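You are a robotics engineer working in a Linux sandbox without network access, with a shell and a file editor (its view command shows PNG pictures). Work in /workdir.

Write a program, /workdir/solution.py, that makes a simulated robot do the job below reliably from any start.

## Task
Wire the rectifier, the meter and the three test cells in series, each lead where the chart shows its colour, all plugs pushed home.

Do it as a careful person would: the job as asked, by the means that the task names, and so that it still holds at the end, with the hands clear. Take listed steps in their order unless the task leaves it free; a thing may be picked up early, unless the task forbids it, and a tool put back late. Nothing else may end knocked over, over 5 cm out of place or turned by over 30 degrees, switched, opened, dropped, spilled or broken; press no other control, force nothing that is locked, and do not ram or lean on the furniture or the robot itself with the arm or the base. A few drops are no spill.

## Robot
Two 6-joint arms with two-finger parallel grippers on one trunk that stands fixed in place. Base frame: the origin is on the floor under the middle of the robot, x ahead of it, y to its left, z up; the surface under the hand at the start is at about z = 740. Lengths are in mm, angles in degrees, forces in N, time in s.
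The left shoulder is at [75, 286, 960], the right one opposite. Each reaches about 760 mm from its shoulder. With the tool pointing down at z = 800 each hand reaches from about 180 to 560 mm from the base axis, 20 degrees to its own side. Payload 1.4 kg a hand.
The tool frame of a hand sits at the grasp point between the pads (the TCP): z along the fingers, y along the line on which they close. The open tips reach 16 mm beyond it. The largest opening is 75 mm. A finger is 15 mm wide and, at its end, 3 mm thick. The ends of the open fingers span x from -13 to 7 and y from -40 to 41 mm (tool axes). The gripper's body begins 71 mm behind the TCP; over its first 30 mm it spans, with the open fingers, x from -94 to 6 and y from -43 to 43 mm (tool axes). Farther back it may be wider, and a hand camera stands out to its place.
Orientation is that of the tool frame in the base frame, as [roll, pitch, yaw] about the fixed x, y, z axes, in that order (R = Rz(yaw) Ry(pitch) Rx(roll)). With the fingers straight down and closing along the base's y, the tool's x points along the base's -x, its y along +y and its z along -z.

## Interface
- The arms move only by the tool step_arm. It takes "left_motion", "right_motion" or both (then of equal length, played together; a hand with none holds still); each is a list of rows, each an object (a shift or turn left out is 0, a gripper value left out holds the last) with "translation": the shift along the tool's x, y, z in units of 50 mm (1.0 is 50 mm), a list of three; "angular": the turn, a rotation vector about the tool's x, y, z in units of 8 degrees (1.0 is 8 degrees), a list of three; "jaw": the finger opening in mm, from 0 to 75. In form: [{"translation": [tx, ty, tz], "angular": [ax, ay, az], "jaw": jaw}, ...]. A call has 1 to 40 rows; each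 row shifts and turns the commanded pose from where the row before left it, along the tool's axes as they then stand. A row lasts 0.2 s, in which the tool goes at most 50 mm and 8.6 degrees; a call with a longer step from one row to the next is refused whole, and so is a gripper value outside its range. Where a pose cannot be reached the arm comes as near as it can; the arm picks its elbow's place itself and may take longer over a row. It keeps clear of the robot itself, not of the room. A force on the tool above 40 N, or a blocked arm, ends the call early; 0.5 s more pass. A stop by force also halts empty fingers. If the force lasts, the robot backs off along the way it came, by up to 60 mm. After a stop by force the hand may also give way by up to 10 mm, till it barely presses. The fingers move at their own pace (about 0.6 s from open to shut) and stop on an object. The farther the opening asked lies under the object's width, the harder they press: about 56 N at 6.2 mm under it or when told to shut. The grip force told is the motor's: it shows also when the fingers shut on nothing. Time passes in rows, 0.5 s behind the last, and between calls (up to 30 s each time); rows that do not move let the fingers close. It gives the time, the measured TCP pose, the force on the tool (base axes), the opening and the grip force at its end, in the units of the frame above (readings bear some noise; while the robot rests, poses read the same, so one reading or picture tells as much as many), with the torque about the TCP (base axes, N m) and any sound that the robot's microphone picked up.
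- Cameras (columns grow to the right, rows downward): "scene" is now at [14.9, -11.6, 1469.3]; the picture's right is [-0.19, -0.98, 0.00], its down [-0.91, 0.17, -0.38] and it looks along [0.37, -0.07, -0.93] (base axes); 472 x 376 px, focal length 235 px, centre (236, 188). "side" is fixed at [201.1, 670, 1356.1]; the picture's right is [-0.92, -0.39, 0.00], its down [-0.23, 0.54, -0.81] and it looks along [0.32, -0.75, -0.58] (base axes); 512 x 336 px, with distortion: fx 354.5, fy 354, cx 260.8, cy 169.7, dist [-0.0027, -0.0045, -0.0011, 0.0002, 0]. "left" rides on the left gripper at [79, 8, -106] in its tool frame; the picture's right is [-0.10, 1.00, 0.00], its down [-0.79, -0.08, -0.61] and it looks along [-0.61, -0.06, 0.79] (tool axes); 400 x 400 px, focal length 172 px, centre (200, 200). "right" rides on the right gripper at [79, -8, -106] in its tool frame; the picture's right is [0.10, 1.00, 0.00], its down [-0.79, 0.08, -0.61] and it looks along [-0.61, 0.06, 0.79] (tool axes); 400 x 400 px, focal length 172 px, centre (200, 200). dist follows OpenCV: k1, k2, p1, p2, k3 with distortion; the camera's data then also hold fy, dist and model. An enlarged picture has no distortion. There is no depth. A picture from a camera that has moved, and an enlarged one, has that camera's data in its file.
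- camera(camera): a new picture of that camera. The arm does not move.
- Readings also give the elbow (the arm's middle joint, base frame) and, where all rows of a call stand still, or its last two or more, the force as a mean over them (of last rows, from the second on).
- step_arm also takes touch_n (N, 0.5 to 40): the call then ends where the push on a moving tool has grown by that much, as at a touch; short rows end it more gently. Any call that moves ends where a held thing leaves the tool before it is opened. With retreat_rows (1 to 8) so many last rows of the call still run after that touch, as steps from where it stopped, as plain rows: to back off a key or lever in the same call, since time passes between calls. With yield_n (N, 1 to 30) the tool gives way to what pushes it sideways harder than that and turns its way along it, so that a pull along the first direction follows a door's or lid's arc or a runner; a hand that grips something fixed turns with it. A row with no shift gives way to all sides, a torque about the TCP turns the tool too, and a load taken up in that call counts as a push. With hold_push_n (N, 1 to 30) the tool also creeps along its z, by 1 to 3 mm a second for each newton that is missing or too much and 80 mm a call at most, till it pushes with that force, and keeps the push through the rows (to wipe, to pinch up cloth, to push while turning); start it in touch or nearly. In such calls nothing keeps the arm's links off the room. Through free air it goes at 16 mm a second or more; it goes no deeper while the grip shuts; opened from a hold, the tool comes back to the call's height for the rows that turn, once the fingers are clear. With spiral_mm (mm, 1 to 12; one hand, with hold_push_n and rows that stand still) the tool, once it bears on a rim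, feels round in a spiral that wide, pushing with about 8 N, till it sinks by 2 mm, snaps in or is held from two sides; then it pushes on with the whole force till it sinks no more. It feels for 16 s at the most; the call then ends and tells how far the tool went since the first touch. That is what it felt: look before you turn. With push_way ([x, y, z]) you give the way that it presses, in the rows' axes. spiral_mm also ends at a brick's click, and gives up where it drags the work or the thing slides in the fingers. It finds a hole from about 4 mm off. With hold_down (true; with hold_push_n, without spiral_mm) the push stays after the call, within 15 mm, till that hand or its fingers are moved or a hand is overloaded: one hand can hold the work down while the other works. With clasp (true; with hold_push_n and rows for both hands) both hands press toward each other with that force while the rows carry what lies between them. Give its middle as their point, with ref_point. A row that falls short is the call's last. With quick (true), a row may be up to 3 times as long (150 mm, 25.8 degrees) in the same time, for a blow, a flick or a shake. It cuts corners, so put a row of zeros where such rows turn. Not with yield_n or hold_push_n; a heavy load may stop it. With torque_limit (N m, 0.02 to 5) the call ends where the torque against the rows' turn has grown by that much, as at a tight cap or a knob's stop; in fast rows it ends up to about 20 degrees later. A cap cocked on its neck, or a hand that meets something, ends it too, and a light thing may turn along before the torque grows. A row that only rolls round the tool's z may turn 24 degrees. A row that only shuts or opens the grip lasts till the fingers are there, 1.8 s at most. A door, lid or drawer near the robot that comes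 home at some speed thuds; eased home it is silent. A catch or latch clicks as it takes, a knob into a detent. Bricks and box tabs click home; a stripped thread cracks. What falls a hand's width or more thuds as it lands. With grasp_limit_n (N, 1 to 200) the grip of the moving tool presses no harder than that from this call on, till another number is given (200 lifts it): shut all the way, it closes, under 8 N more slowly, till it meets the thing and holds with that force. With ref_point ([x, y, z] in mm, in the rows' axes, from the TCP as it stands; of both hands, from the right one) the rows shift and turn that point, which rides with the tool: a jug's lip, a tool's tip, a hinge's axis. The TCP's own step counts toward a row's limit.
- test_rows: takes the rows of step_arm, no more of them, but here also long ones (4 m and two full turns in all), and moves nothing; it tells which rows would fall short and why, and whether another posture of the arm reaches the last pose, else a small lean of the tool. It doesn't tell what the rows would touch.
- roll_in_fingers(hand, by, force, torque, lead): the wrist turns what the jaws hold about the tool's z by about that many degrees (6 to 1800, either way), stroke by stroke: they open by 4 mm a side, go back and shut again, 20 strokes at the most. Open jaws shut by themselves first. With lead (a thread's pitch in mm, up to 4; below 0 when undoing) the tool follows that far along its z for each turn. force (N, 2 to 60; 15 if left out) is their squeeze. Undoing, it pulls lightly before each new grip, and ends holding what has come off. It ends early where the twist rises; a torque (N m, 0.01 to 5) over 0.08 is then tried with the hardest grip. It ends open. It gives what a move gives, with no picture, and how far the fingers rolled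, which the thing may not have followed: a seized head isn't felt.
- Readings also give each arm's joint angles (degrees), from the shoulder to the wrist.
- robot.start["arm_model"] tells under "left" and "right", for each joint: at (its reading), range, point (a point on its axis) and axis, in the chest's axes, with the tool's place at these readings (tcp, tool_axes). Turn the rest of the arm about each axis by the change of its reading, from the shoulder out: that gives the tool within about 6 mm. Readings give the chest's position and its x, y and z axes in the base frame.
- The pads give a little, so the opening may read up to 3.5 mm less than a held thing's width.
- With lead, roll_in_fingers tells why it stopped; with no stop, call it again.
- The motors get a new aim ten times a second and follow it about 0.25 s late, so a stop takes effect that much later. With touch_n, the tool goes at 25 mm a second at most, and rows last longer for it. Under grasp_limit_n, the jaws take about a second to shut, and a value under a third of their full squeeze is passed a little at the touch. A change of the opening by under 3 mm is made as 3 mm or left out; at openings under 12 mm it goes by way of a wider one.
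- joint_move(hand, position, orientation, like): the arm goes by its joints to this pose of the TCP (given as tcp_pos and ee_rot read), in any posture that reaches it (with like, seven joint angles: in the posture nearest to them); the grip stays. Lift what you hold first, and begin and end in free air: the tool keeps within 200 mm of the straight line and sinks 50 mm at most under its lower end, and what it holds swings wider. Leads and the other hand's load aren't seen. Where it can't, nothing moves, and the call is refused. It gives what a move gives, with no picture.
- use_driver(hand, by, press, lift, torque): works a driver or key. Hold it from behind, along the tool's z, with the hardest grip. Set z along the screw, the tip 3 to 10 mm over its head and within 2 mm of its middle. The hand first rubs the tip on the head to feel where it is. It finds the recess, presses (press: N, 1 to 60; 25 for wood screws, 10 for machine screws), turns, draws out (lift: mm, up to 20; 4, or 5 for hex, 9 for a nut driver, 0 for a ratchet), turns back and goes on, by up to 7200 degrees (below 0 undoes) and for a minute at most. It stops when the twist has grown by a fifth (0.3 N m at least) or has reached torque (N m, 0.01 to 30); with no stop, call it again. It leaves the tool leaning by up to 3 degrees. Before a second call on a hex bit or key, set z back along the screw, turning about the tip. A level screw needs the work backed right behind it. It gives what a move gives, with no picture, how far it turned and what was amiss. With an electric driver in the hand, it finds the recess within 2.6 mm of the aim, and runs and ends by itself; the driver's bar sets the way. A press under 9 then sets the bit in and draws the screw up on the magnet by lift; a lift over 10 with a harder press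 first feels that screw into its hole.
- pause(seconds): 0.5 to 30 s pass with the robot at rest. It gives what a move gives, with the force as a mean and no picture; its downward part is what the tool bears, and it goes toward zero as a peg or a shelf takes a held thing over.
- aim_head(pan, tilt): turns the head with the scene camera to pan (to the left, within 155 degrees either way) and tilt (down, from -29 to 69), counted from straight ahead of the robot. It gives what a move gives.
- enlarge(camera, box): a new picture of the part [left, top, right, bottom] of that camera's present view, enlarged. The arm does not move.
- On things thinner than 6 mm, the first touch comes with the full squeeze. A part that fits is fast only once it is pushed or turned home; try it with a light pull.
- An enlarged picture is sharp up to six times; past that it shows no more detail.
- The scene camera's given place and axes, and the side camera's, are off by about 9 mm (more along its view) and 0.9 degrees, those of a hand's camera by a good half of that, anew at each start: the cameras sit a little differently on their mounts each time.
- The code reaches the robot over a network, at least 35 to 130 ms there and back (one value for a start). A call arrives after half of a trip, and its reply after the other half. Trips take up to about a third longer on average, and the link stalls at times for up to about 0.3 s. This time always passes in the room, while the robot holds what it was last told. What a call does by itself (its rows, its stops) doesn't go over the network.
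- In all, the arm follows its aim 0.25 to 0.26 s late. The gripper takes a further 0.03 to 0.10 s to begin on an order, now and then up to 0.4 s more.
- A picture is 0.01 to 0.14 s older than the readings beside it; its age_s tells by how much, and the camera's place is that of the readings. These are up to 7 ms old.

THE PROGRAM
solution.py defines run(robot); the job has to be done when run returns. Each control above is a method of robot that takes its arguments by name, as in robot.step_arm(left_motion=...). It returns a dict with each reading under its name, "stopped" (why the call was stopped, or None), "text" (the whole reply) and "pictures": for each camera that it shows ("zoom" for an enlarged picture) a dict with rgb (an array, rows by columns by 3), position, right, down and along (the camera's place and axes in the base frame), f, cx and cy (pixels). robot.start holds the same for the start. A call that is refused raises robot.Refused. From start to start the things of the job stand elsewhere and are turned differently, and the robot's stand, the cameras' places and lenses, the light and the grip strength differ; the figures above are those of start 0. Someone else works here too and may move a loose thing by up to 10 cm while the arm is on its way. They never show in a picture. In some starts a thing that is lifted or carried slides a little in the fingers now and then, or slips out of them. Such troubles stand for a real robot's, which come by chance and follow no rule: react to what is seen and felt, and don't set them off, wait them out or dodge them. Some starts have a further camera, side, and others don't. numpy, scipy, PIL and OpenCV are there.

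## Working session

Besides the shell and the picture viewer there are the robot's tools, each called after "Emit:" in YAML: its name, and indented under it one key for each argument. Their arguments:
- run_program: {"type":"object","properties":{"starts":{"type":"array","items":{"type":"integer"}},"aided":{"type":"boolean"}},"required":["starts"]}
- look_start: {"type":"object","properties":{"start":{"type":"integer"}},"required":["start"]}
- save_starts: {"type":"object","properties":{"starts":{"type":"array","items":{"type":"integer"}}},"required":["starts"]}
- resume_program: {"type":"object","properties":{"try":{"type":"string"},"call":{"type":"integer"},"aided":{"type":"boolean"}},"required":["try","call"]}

Start 0 reads:
time: 0.0
left_tcp_pos: [264.5, 66.0, 1000.4]
left_ee_rot: [-179.4, 0.1, 179.8]
left_ft_force: [-0.7, 0.3, -0.6]
left_ft_torque: [-0.02, 0.0, -0.02]
left_gripper_width: 75.0
left_finger_force: 0.1
left_joint angles: [43.1, 15.0, 0.0, 82.8, 81.6, 89.6, 42.9]
left_elbow: [125.1, 240.1, 1215.0]
right_tcp_pos: [306.5, -132.4, 999.9]
right_ee_rot: [179.5, 0.3, -180.0]
right_ft_force: [0.1, -0.2, 0.8]
right_ft_torque: [0.01, -0.01, 0.02]
right_gripper_width: 75.0
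right_finger_force: 0.0
right_joint angles: [29.8, 13.6, 0.0, 84.7, 81.2, 89.7, 29.8]
right_elbow: [131.1, -259.0, 1216.9]
chest position: [0.2, 0.0, 960.0]
chest axes: [[1.0, 0.0, 0.0], [0.0, 1.0, 0.0], [0.0, 0.0, 1.0]]
head pan, tilt: [-10.8, 67.8]
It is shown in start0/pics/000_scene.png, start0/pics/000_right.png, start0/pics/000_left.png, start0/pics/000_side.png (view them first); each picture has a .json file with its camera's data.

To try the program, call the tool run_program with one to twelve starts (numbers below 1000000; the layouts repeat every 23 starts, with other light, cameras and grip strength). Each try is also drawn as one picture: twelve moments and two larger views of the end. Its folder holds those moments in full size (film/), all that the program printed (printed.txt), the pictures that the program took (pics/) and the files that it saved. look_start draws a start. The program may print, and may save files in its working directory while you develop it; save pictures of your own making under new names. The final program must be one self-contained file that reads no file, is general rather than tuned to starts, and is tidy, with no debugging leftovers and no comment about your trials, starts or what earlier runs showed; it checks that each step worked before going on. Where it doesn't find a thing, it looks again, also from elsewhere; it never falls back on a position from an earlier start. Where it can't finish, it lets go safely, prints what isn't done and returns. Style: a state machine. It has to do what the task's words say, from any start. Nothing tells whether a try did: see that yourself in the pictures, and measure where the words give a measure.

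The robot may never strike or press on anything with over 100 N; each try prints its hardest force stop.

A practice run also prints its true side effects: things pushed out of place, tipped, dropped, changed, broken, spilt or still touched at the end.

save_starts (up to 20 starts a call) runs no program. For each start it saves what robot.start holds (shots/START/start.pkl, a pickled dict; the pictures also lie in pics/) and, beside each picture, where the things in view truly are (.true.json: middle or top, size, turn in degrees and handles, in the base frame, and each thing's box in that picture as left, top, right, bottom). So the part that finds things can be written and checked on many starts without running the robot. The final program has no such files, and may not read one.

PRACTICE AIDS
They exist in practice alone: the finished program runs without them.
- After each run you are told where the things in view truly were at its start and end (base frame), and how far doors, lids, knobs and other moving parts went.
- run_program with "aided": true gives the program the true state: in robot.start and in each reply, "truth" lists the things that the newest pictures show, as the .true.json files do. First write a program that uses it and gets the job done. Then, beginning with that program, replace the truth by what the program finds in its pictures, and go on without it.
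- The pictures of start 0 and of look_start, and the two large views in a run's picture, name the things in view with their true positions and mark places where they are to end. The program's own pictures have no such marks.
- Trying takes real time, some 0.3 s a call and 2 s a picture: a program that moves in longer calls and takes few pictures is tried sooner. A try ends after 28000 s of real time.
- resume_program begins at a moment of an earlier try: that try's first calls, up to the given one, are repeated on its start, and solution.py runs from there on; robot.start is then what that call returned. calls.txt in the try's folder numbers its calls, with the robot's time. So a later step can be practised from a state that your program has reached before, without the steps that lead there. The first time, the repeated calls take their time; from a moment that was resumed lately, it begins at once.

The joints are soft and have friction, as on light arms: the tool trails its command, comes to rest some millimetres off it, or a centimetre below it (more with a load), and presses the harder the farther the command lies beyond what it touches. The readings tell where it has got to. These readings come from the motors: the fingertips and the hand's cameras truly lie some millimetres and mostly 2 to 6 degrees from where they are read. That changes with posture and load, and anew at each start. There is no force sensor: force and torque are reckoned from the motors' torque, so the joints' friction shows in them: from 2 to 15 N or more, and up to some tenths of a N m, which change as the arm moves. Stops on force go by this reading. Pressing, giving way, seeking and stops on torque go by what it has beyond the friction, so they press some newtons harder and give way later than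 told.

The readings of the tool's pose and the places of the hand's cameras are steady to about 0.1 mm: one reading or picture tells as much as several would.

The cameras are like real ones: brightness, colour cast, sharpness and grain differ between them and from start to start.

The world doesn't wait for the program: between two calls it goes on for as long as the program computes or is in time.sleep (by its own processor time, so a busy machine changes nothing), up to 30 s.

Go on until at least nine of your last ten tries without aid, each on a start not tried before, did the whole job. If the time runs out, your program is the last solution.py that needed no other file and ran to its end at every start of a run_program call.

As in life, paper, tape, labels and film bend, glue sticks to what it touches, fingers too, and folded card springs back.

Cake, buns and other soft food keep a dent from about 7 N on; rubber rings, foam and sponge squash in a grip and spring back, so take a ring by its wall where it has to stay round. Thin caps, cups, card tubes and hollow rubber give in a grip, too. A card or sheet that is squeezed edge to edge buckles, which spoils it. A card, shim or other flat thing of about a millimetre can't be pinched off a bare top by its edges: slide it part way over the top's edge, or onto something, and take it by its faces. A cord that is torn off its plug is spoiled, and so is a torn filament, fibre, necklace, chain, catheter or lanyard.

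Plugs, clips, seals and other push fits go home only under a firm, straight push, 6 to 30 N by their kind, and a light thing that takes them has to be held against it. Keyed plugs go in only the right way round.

```bash
cd /workdir; ls -laR . | head -50; cat start0/pics/*.json; nproc; free -g; python3 -c "import numpy, scipy, cv2, PIL; print(numpy.__version__, scipy.__version__, cv2.__version__, PIL.__version__)"; python3 --version
```

```text
.:
total 16
drwxr-xr-x  4 agent agent 4096 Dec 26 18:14 .
drwxr-xr-x 22 root  root  4096 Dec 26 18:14 ..
drwxr-xr-x  2 agent agent 4096 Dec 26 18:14 pics
drwxr-xr-x  3 agent agent 4096 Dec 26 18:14 start0

./pics:
total 8
drwxr-xr-x 2 agent agent 4096 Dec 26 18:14 .
drwxr-xr-x 4 agent agent 4096 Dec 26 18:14 ..

./start0:
total 12
drwxr-xr-x 3 agent agent 4096 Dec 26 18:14 .
drwxr-xr-x 4 agent agent 4096 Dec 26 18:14 ..
drwxr-xr-x 2 agent agent 4096 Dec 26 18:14 pics

./start0/pics:
total 1044
drwxr-xr-x 2 agent agent   4096 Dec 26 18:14 .
drwxr-xr-x 3 agent agent   4096 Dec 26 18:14 ..
-rw-r--r-- 1 agent agent    195 Jan  1  1970 000_left.json
-rw-r--r-- 1 agent agent 204208 Jan  1  1970 000_left.png
-rw-r--r-- 1 agent agent    197 Jan  1  1970 000_right.json
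-rw-r--r-- 1 agent agent 244698 Jan  1  1970 000_right.png
-rw-r--r-- 1 agent agent    195 Jan  1  1970 000_scene.json
-rw-r--r-- 1 agent agent 304591 Jan  1  1970 000_scene.png
-rw-r--r-- 1 agent agent    276 Jan  1  1970 000_side.json
-rw-r--r-- 1 agent agent 286303 Jan  1  1970 000_side.png
{"position": [185.3, 74.8, 1106.4], "right": [0.1007, 0.9949, -0.0094], "down": [0.7852, -0.0736, 0.6148], "along": [0.611, -0.0693, -0.7886], "f": 172.4, "cx": 200.0, "cy": 200.0, "age_s": 0.04}{"position": [227.2, -141.3, 1105.8], "right": [-0.0978, 0.9951, 0.0102], "down": [0.7835, 0.0707, 0.6173], "along": [0.6137, 0.0684, -0.7866], "f": 172.4, "cx": 200.0, "cy": 200.0, "age_s": 0.027}{"position": [14.9, -11.6, 1469.3], "right": [-0.1866, -0.9824, 0.0], "down": [-0.9099, 0.1728, -0.377], "along": [0.3704, -0.0703, -0.9262], "f": 234.7, "cx": 236.0, "cy": 188.0, "age_s": 0.043}{"position": [201.1, 670.0, 1356.1], "right": [-0.9208, -0.3901, 0.0], "down": [-0.2273, 0.5366, -0.8126], "along": [0.317, -0.7483, -0.5828], "f": 354.5, "cx": 260.8, "cy": 169.7, "fy": 354.0, "dist": [-0.0027, -0.0045, -0.0011, 0.0002, 0], "model": "radial", "age_s": 0.019}2
               total        used        free      shared  buff/cache   available
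Mem:               3           0           3           0           0           3
Swap:              0           0           0
2.3.5 1.16.1 4.12.0 12.3.0
Python 3.13.15
```

View /workdir/start0/pics/000_scene.png

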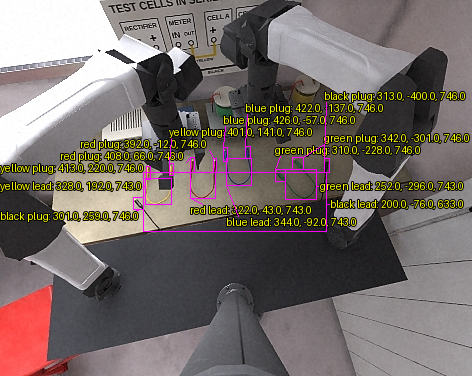

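View /workdir/start0/pics/000_side.png

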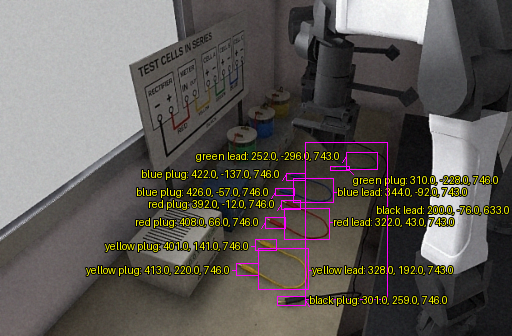

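View /workdir/start0/pics/000_left.png

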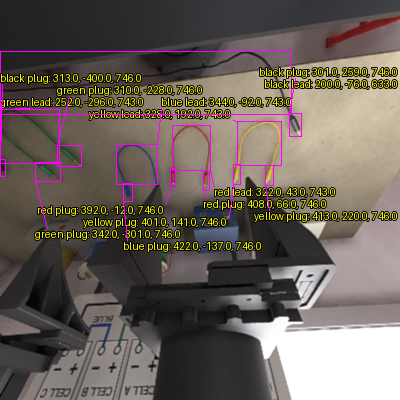

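View /workdir/start0/pics/000_right.png

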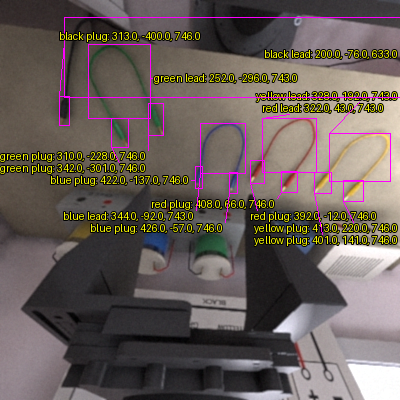

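Emit:
save_starts:
  starts: [0,1,2,3,4,5,6,7,8,9,10,11,12,13,14,15,16,17,18,19]

```text
shots/0: start.pkl, pics/000_scene.true.json, pics/000_right.true.json, pics/000_left.true.json, pics/000_side.true.json
shots/1: start.pkl, pics/000_scene.true.json, pics/000_right.true.json, pics/000_left.true.json, pics/000_side.true.json
shots/2: start.pkl, pics/000_scene.true.json, pics/000_right.true.json, pics/000_left.true.json, pics/000_side.true.json
shots/3: start.pkl, pics/000_scene.true.json, pics/000_right.true.json, pics/000_left.true.json, pics/000_side.true.json
shots/4: start.pkl, pics/000_scene.true.json, pics/000_right.true.json, pics/000_left.true.json, pics/000_side.true.json
shots/5: start.pkl, pics/000_scene.true.json, pics/000_right.true.json, pics/000_left.true.json, pics/000_side.true.json
shots/6: start.pkl, pics/000_scene.true.json, pics/000_right.true.json, pics/000_left.true.json, pics/000_side.true.json
shots/7: start.pkl, pics/000_scene.true.json, pics/000_right.true.json, pics/000_left.true.json, pics/000_side.true.json
shots/8: start.pkl, pics/000_scene.true.json, pics/000_right.true.json, pics/000_left.true.json, pics/000_side.true.json
shots/9: start.pkl, pics/000_scene.true.json, pics/000_right.true.json, pics/000_left.true.json, pics/000_side.true.json
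shots/10: start.pkl, pics/000_scene.true.json, pics/000_right.true.json, pics/000_left.true.json, pics/000_side.true.json
shots/11: start.pkl, pics/000_scene.true.json, pics/000_right.true.json, pics/000_left.true.json, pics/000_side.true.json
shots/12: start.pkl, pics/000_scene.true.json, pics/000_right.true.json, pics/000_left.true.json, pics/000_side.true.json
shots/13: start.pkl, pics/000_scene.true.json, pics/000_right.true.json, pics/000_left.true.json, pics/000_side.true.json
shots/14: start.pkl, pics/000_scene.true.json, pics/000_right.true.json, pics/000_left.true.json, pics/000_side.true.json
shots/15: start.pkl, pics/000_scene.true.json, pics/000_right.true.json, pics/000_left.true.json, pics/000_side.true.json
shots/16: start.pkl, pics/000_scene.true.json, pics/000_right.true.json, pics/000_left.true.json, pics/000_side.true.json
shots/17: start.pkl, pics/000_scene.true.json, pics/000_right.true.json, pics/000_left.true.json, pics/000_side.true.json
shots/18: start.pkl, pics/000_scene.true.json, pics/000_right.true.json, pics/000_left.true.json, pics/000_side.true.json
shots/19: start.pkl, pics/000_scene.true.json, pics/000_right.true.json, pics/000_left.true.json, pics/000_side.true.json
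```

Emit:
look_start:
  start: 1

```text
time: 0.0
left_tcp_pos: [267.1, 61.3, 1022.6]
left_ee_rot: [-179.8, 0.4, 179.9]
left_ft_force: [0.2, 0.6, 0.0]
left_ft_torque: [0.01, 0.02, 0.02]
left_gripper_width: 75.1
left_finger_force: 0.0
left_joint angles: [43.6, 17.1, 0.0, 75.1, 87.4, 90.1, 43.5]
left_elbow: [130.1, 233.0, 1211.9]
right_tcp_pos: [324.3, -228.9, 999.7]
right_ee_rot: [179.4, 0.9, 179.9]
right_ft_force: [-0.6, -1.2, -0.4]
right_ft_torque: [-0.02, -0.01, -0.02]
right_gripper_width: 75.1
right_finger_force: 0.1
right_joint angles: [12.8, 8.9, 0.0, 90.3, 79.8, 89.6, 12.9]
right_elbow: [119.0, -286.0, 1221.0]
chest position: [0.1, 0.0, 960.1]
chest axes: [[1.0, 0.0, 0.0], [0.0, 1.0, 0.0], [0.0, 0.0, 1.0]]
head pan, tilt: [-14.7, 68.9]
pictures: runs/002_start1/pics/000_scene.png, runs/002_start1/pics/000_right.png, runs/002_start1/pics/000_left.png, runs/002_start1/pics/000_side.png
```

```bash
cd /workdir; ls shots/0 shots/0/pics; python3 -c "
import pickle,json
s=pickle.load(open('shots/0/start.pkl','rb'))
for k,v in s.items():
    if k=='pictures':
        for c,p in v.items(): print(c,{a:(b if a!='rgb' else b.shape) for a,b in p.items()})
    else: print(k,v)
"; cat shots/0/pics/000_scene.true.json; echo; cat shots/0/pics/000_right.true.json
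```

```text
shots/0:
pics
start.pkl

shots/0/pics:
000_left.json
000_left.png
000_left.true.json
000_right.json
000_right.png
000_right.true.json
000_scene.json
000_scene.png
000_scene.true.json
000_side.json
000_side.png
000_side.true.json
stopped None
text time: 0.0
left_tcp_pos: [264.5, 66.0, 1000.4]
left_ee_rot: [-179.4, 0.1, 179.8]
left_ft_force: [-0.7, 0.3, -0.6]
left_ft_torque: [-0.02, 0.0, -0.02]
left_gripper_width: 75.0
left_finger_force: 0.1
left_joint angles: [43.1, 15.0, 0.0, 82.8, 81.6, 89.6, 42.9]
left_elbow: [125.1, 240.1, 1215.0]
right_tcp_pos: [306.5, -132.4, 999.9]
right_ee_rot: [179.5, 0.3, -180.0]
right_ft_force: [0.1, -0.2, 0.8]
right_ft_torque: [0.01, -0.01, 0.02]
right_gripper_width: 75.0
right_finger_force: 0.0
right_joint angles: [29.8, 13.6, 0.0, 84.7, 81.2, 89.7, 29.8]
right_elbow: [131.1, -259.0, 1216.9]
chest position: [0.2, 0.0, 960.0]
chest axes: [[1.0, 0.0, 0.0], [0.0, 1.0, 0.0], [0.0, 0.0, 1.0]]
head pan, tilt: [-10.8, 67.8]
time 0.0
left_tcp_pos [264.5, 66.0, 1000.4]
left_ee_rot [-179.4, 0.1, 179.8]
left_ft_force [-0.7, 0.3, -0.6]
left_ft_torque [-0.02, 0.0, -0.02]
left_gripper_width 75.0
left_finger_force 0.1
left_joint angles [43.1, 15.0, 0.0, 82.8, 81.6, 89.6, 42.9]
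left_elbow [125.1, 240.1, 1215.0]
right_tcp_pos [306.5, -132.4, 999.9]
right_ee_rot [179.5, 0.3, -180.0]
right_ft_force [0.1, -0.2, 0.8]
right_ft_torque [0.01, -0.01, 0.02]
right_gripper_width 75.0
right_finger_force 0.0
right_joint angles [29.8, 13.6, 0.0, 84.7, 81.2, 89.7, 29.8]
right_elbow [131.1, -259.0, 1216.9]
chest position [0.2, 0.0, 960.0]
chest axes [[1.0, 0.0, 0.0], [0.0, 1.0, 0.0], [0.0, 0.0, 1.0]]
head pan, tilt [-10.8, 67.8]
scene {'position': array([  14.9,  -11.6, 1469.3]), 'right': array([-0.1866, -0.9824,  0.    ]), 'down': array([-0.9099,  0.1728, -0.377 ]), 'along': array([ 0.3704, -0.0703, -0.9262]), 'f': 234.7, 'cx': 236.0, 'cy': 188.0, 'age_s': 0.043, 'rgb': (376, 472, 3)}
right {'position': array([ 227.2, -141.3, 1105.8]), 'right': array([-0.0978,  0.9951,  0.0102]), 'down': array([0.7835, 0.0707, 0.6173]), 'along': array([ 0.6137,  0.0684, -0.7866]), 'f': 172.4, 'cx': 200.0, 'cy': 200.0, 'age_s': 0.027, 'rgb': (400, 400, 3)}
left {'position': array([ 185.3,   74.8, 1106.4]), 'right': array([ 0.1007,  0.9949, -0.0094]), 'down': array([ 0.7852, -0.0736,  0.6148]), 'along': array([ 0.611 , -0.0693, -0.7886]), 'f': 172.4, 'cx': 200.0, 'cy': 200.0, 'age_s': 0.04, 'rgb': (400, 400, 3)}
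side {'position': array([ 201.1,  670. , 1356.1]), 'right': array([-0.9208, -0.3901,  0.    ]), 'down': array([-0.2273,  0.5366, -0.8126]), 'along': array([ 0.317 , -0.7483, -0.5828]), 'f': 354.5, 'cx': 260.8, 'cy': 169.7, 'fy': 354.0, 'dist': array([-0.0027, -0.0045, -0.0011,  0.0002,  0.    ]), 'model': 'radial', 'age_s': 0.019, 'rgb': (336, 512, 3)}
arm_model {'left': {'at': [43.09, 15.03, 0.0, 82.84, 81.64, 89.59, 42.94], 'range': [[-148.0, 173.0], [-88.0, 118.0], [0.0, 0.0], [2.0, 175.0], [-88.0, 88.0], [2.0, 178.0], [-118.0, 118.0]], 'point': [[60.0, 300.0, -40.9], [74.6, 286.3, 0.0], [74.6, 286.3, 0.0], [124.6, 239.5, 255.0], [307.8, 68.1, 280.8], [337.1, 40.7, 207.2], [308.3, 67.3, 171.5]], 'axis': [[0.0, 0.0, -1.0], [0.6832, 0.7303, 0.0], [0.0, 0.0, 0.0], [0.6832, 0.7303, 0.0], [0.6832, 0.7303, 0.0], [0.7302, -0.6832, 0.0085], [-0.0013, 0.0111, 0.9999]], 'slides': [False, False, False, False, False, False, False], 'tcp': [264.5, 66.0, 40.5], 'tool_axes': [[-1.0, 0.0027, -0.0013], [0.0027, 0.9999, -0.0111], [0.0013, -0.0111, -0.9999]]}, 'right': {'at': [29.82, 13.63, 0.0, 84.71, 81.17, 89.65, 29.77], 'range': [[-148.0, 173.0], [-88.0, 118.0], [0.0, 0.0], [2.0, 175.0], [-88.0, 88.0], [2.0, 178.0], [-118.0, 118.0]], 'point': [[60.0, -300.0, -40.9], [77.3, -290.0, 0.0], [77.3, -290.0, 0.0], [131.3, -259.1, 256.6], [349.2, -134.2, 280.4], [384.0, -114.3, 206.7], [349.9, -133.6, 171.1]], 'axis': [[0.0, 0.0, 1.0], [-0.4972, 0.8676, 0.0], [0.0, 0.0, 0.0], [-0.4972, 0.8676, 0.0], [-0.4972, 0.8676, 0.0], [-0.8676, -0.4972, -0.0085], [0.0044, 0.0095, -0.9999]], 'slides': [False, False, False, False, False, False, False], 'tcp': [306.5, -132.4, 39.9], 'tool_axes': [[-1.0, -0.0008, -0.0044], [-0.0008, 1.0, 0.0095], [0.0044, 0.0095, -0.9999]]}}
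{"time_s": 0.0, "things": [{"name": "red lead", "centre": [322.0, 43.0, 743.0], "corners": [[296.0, 72.0, 742.0], [284.0, 29.0, 742.0], [367.0, -7.0, 746.0], [383.0, 71.0, 746.0]], "top_z": 746.0, "box": [190, 172, 215, 198]}, {"name": "red plug", "centre": [408.0, 66.0, 746.0], "size": [11.0, 11.0, 56.0], "yaw": -101.0, "tilt": 90, "foot_top_z": [740.0, 751.0], "box": [190, 157, 194, 172]}, {"name": "red plug", "centre": [392.0, -12.0, 746.0], "size": [11.0, 11.0, 56.0], "yaw": -101.0, "tilt": 90, "foot_top_z": [740.0, 751.0], "box": [213, 158, 216, 172]}, {"name": "yellow lead", "centre": [328.0, 192.0, 743.0], "corners": [[303.0, 225.0, 742.0], [300.0, 166.0, 742.0], [375.0, 145.0, 746.0], [387.0, 224.0, 746.0]], "top_z": 746.0, "box": [145, 178, 171, 204]}, {"name": "yellow plug", "centre": [413.0, 220.0, 746.0], "size": [11.0, 11.0, 56.0], "yaw": -98.0, "tilt": 90, "foot_top_z": [740.0, 751.0], "box": [146, 166, 150, 179]}, {"name": "yellow plug", "centre": [401.0, 141.0, 746.0], "size": [11.0, 11.0, 56.0], "yaw": -98.0, "tilt": 90, "foot_top_z": [740.0, 751.0], "box": [169, 163, 173, 175]}, {"name": "green lead", "centre": [252.0, -296.0, 743.0], "corners": [[286.0, -238.0, 746.0], [213.0, -282.0, 742.0], [242.0, -335.0, 742.0], [318.0, -311.0, 746.0]], "top_z": 746.0, "box": [285, 169, 316, 199]}, {"name": "green plug", "centre": [310.0, -228.0, 746.0], "size": [11.0, 11.0, 56.0], "yaw": -66.0, "tilt": 90, "foot_top_z": [740.0, 751.0], "box": [275, 169, 285, 181]}, {"name": "green plug", "centre": [342.0, -301.0, 746.0], "size": [11.0, 11.0, 56.0], "yaw": -66.0, "tilt": 90, "foot_top_z": [740.0, 751.0], "box": [292, 157, 303, 169]}, {"name": "blue lead", "centre": [344.0, -92.0, 743.0], "corners": [[313.0, -65.0, 742.0], [315.0, -117.0, 742.0], [396.0, -135.0, 746.0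], [401.0, -55.0, 746.0]], "top_z": 746.0, "box": [226, 158, 251, 185]}, {"name": "blue plug", "centre": [426.0, -57.0, 746.0], "size": [11.0, 11.0, 56.0], "yaw": -94.0, "tilt": 90, "foot_top_z": [740.0, 751.0], "box": [223, 147, 227, 161]}, {"name": "blue plug", "centre": [422.0, -137.0, 746.0], "size": [11.0, 11.0, 56.0], "yaw": -94.0, "tilt": 90, "foot_top_z": [740.0, 751.0], "box": [245, 146, 250, 158]}, {"name": "black lead", "centre": [200.0, -76.0, 633.0], "corners": [[279.0, 244.0, 746.0], [191.0, 188.0, 737.0], [188.0, -336.0, 736.0], [290.0, -388.0, 746.0]], "top_z": 746.0, "box": [143, 172, 326, 231]}, {"name": "black plug", "centre": [313.0, -400.0, 746.0], "size": [11.0, 11.0, 56.0], "yaw": -117.0, "tilt": 90, "foot_top_z": [738.0, 753.0], "box": [324, 158, 329, 172]}, {"name": "black plug", "centre": [301.0, 259.0, 746.0], "size": [11.0, 11.0, 56.0], "yaw": -56.0, "tilt": 90, "foot_top_z": [739.0, 753.0], "box": [133, 197, 143, 209]}]}
{"time_s": 0.0, "things": [{"name": "red lead", "centre": [322.0, 43.0, 743.0], "corners": [[296.0, 72.0, 742.0], [284.0, 29.0, 742.0], [367.0, -7.0, 746.0], [383.0, 71.0, 746.0]], "top_z": 746.0, "box": [262, 118, 316, 172]}, {"name": "red plug", "centre": [408.0, 66.0, 746.0], "size": [11.0, 11.0, 56.0], "yaw": -101.0, "tilt": 90, "foot_top_z": [740.0, 751.0], "box": [281, 171, 297, 192]}, {"name": "red plug", "centre": [392.0, -12.0, 746.0], "size": [11.0, 11.0, 56.0], "yaw": -101.0, "tilt": 90, "foot_top_z": [740.0, 751.0], "box": [250, 160, 264, 183]}, {"name": "yellow lead", "centre": [328.0, 192.0, 743.0], "corners": [[303.0, 225.0, 742.0], [300.0, 166.0, 742.0], [375.0, 145.0, 746.0], [387.0, 224.0, 746.0]], "top_z": 746.0, "box": [329, 133, 390, 181]}, {"name": "yellow plug", "centre": [413.0, 220.0, 746.0], "size":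 [11.0, 11.0, 56.0], "yaw": -98.0, "tilt": 90, "foot_top_z": [740.0, 751.0], "box": [343, 180, 363, 201]}, {"name": "yellow plug", "centre": [401.0, 141.0, 746.0], "size": [11.0, 11.0, 56.0], "yaw": -98.0, "tilt": 90, "foot_top_z": [740.0, 751.0], "box": [314, 172, 331, 193]}, {"name": "green lead", "centre": [252.0, -296.0, 743.0], "corners": [[286.0, -238.0, 746.0], [213.0, -282.0, 742.0], [242.0, -335.0, 742.0], [318.0, -311.0, 746.0]], "top_z": 746.0, "box": [88, 44, 150, 118]}, {"name": "green plug", "centre": [310.0, -228.0, 746.0], "size": [11.0, 11.0, 56.0], "yaw": -66.0, "tilt": 90, "foot_top_z": [740.0, 751.0], "box": [148, 103, 163, 135]}, {"name": "green plug", "centre": [342.0, -301.0, 746.0], "size": [11.0, 11.0, 56.0], "yaw": -66.0, "tilt": 90, "foot_top_z": [740.0, 751.0], "box": [111, 118, 128, 147]}, {"name": "blue lead", "centre": [344.0, -92.0, 743.0], "corners": [[313.0, -65.0, 742.0], [315.0, -117.0, 742.0], [396.0, -135.0, 746.0], [401.0, -55.0, 746.0]], "top_z": 746.0, "box": [200, 123, 245, 173]}, {"name": "blue plug", "centre": [426.0, -57.0, 746.0], "size": [11.0, 11.0, 56.0], "yaw": -94.0, "tilt": 90, "foot_top_z": [740.0, 751.0], "box": [229, 172, 237, 193]}, {"name": "blue plug", "centre": [422.0, -137.0, 746.0], "size": [11.0, 11.0, 56.0], "yaw": -94.0, "tilt": 90, "foot_top_z": [740.0, 751.0], "box": [195, 166, 202, 188]}, {"name": "black lead", "centre": [200.0, -76.0, 633.0], "corners": [[279.0, 244.0, 746.0], [191.0, 188.0, 737.0], [188.0, -336.0, 736.0], [290.0, -388.0, 746.0]], "top_z": 746.0, "box": [64, 17, 400, 97]}, {"name": "black plug", "centre": [313.0, -400.0, 746.0], "size": [11.0, 11.0, 56.0], "yaw": -117.0, "tilt": 90, "foot_top_z": [738.0, 753.0], "box": [59, 96, 69, 125]}, {"name": "black plug", "centre": [301.0, 259.0, 746.0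], "size": [11.0, 11.0, 56.0], "yaw": -56.0, "tilt": 90, "foot_top_z": [739.0, 753.0]}]}
```

Emit:
save_starts:
  starts: [20,21,22,23,24]

```text
shots/20: start.pkl, pics/000_scene.true.json, pics/000_right.true.json, pics/000_left.true.json, pics/000_side.true.json
shots/21: start.pkl, pics/000_scene.true.json, pics/000_right.true.json, pics/000_left.true.json, pics/000_side.true.json
shots/22: start.pkl, pics/000_scene.true.json, pics/000_right.true.json, pics/000_left.true.json, pics/000_side.true.json
shots/23: start.pkl, pics/000_scene.true.json, pics/000_right.true.json, pics/000_left.true.json, pics/000_side.true.json
shots/24: start.pkl, pics/000_scene.true.json, pics/000_right.true.json, pics/000_left.true.json, pics/000_side.true.json
```

```bash
cd /workdir; mkdir -p v; cat > mont.py <<'E'
import sys
from PIL import Image, ImageDraw
def mont(files,out,cols=3,scale=1.0,labels=None):
    ims=[Image.open(f).convert('RGB') if isinstance(f,str) else Image.fromarray(f) for f in files]
    ims=[i.resize((int(i.width*scale),int(i.height*scale)),Image.LANCZOS) for i in ims]
    w=max(i.width for i in ims);h=max(i.height for i in ims)
    rows=(len(ims)+cols-1)//cols
    M=Image.new('RGB',(w*cols,h*rows))
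    d=ImageDraw.Draw(M)
    for k,i in enumerate(ims):
        M.paste(i,((k%cols)*w,(k//cols)*h))
        t=labels[k] if labels else (files[k][-28:] if isinstance(files[k],str) else str(k))
        d.text(((k%cols)*w+3,(k//cols)*h+3),t,fill=(255,255,0))
    M.save(out)
if __name__=='__main__':
    mont(sys.argv[4:],sys.argv[1],int(sys.argv[2]),float(sys.argv[3]))
E
python3 mont.py v/a.png 2 2 shots/0/pics/000_{scene,side,left,right}.png
python3 mont.py v/b.png 4 1 shots/{1,2,3,4,5,6,7,8,9,10,11,12}/pics/000_scene.png
python3 mont.py v/c.png 4 1 shots/{1,2,3,4,5,6,7,8,9,10,11,12}/pics/000_side.png
python3 - <<'E'
import json,glob,collections
c=collections.Counter()
for f in glob.glob('shots/*/pics/*.true.json'):
    for t in json.load(open(f))['things']: c[t['name']]+=1
print(c)
E
```

```text
Counter({'red plug': 200, 'yellow plug': 200, 'green plug': 200, 'blue plug': 200, 'black plug': 200, 'red lead': 100, 'yellow lead': 100, 'green lead': 100, 'blue lead': 100, 'black lead': 100})
```

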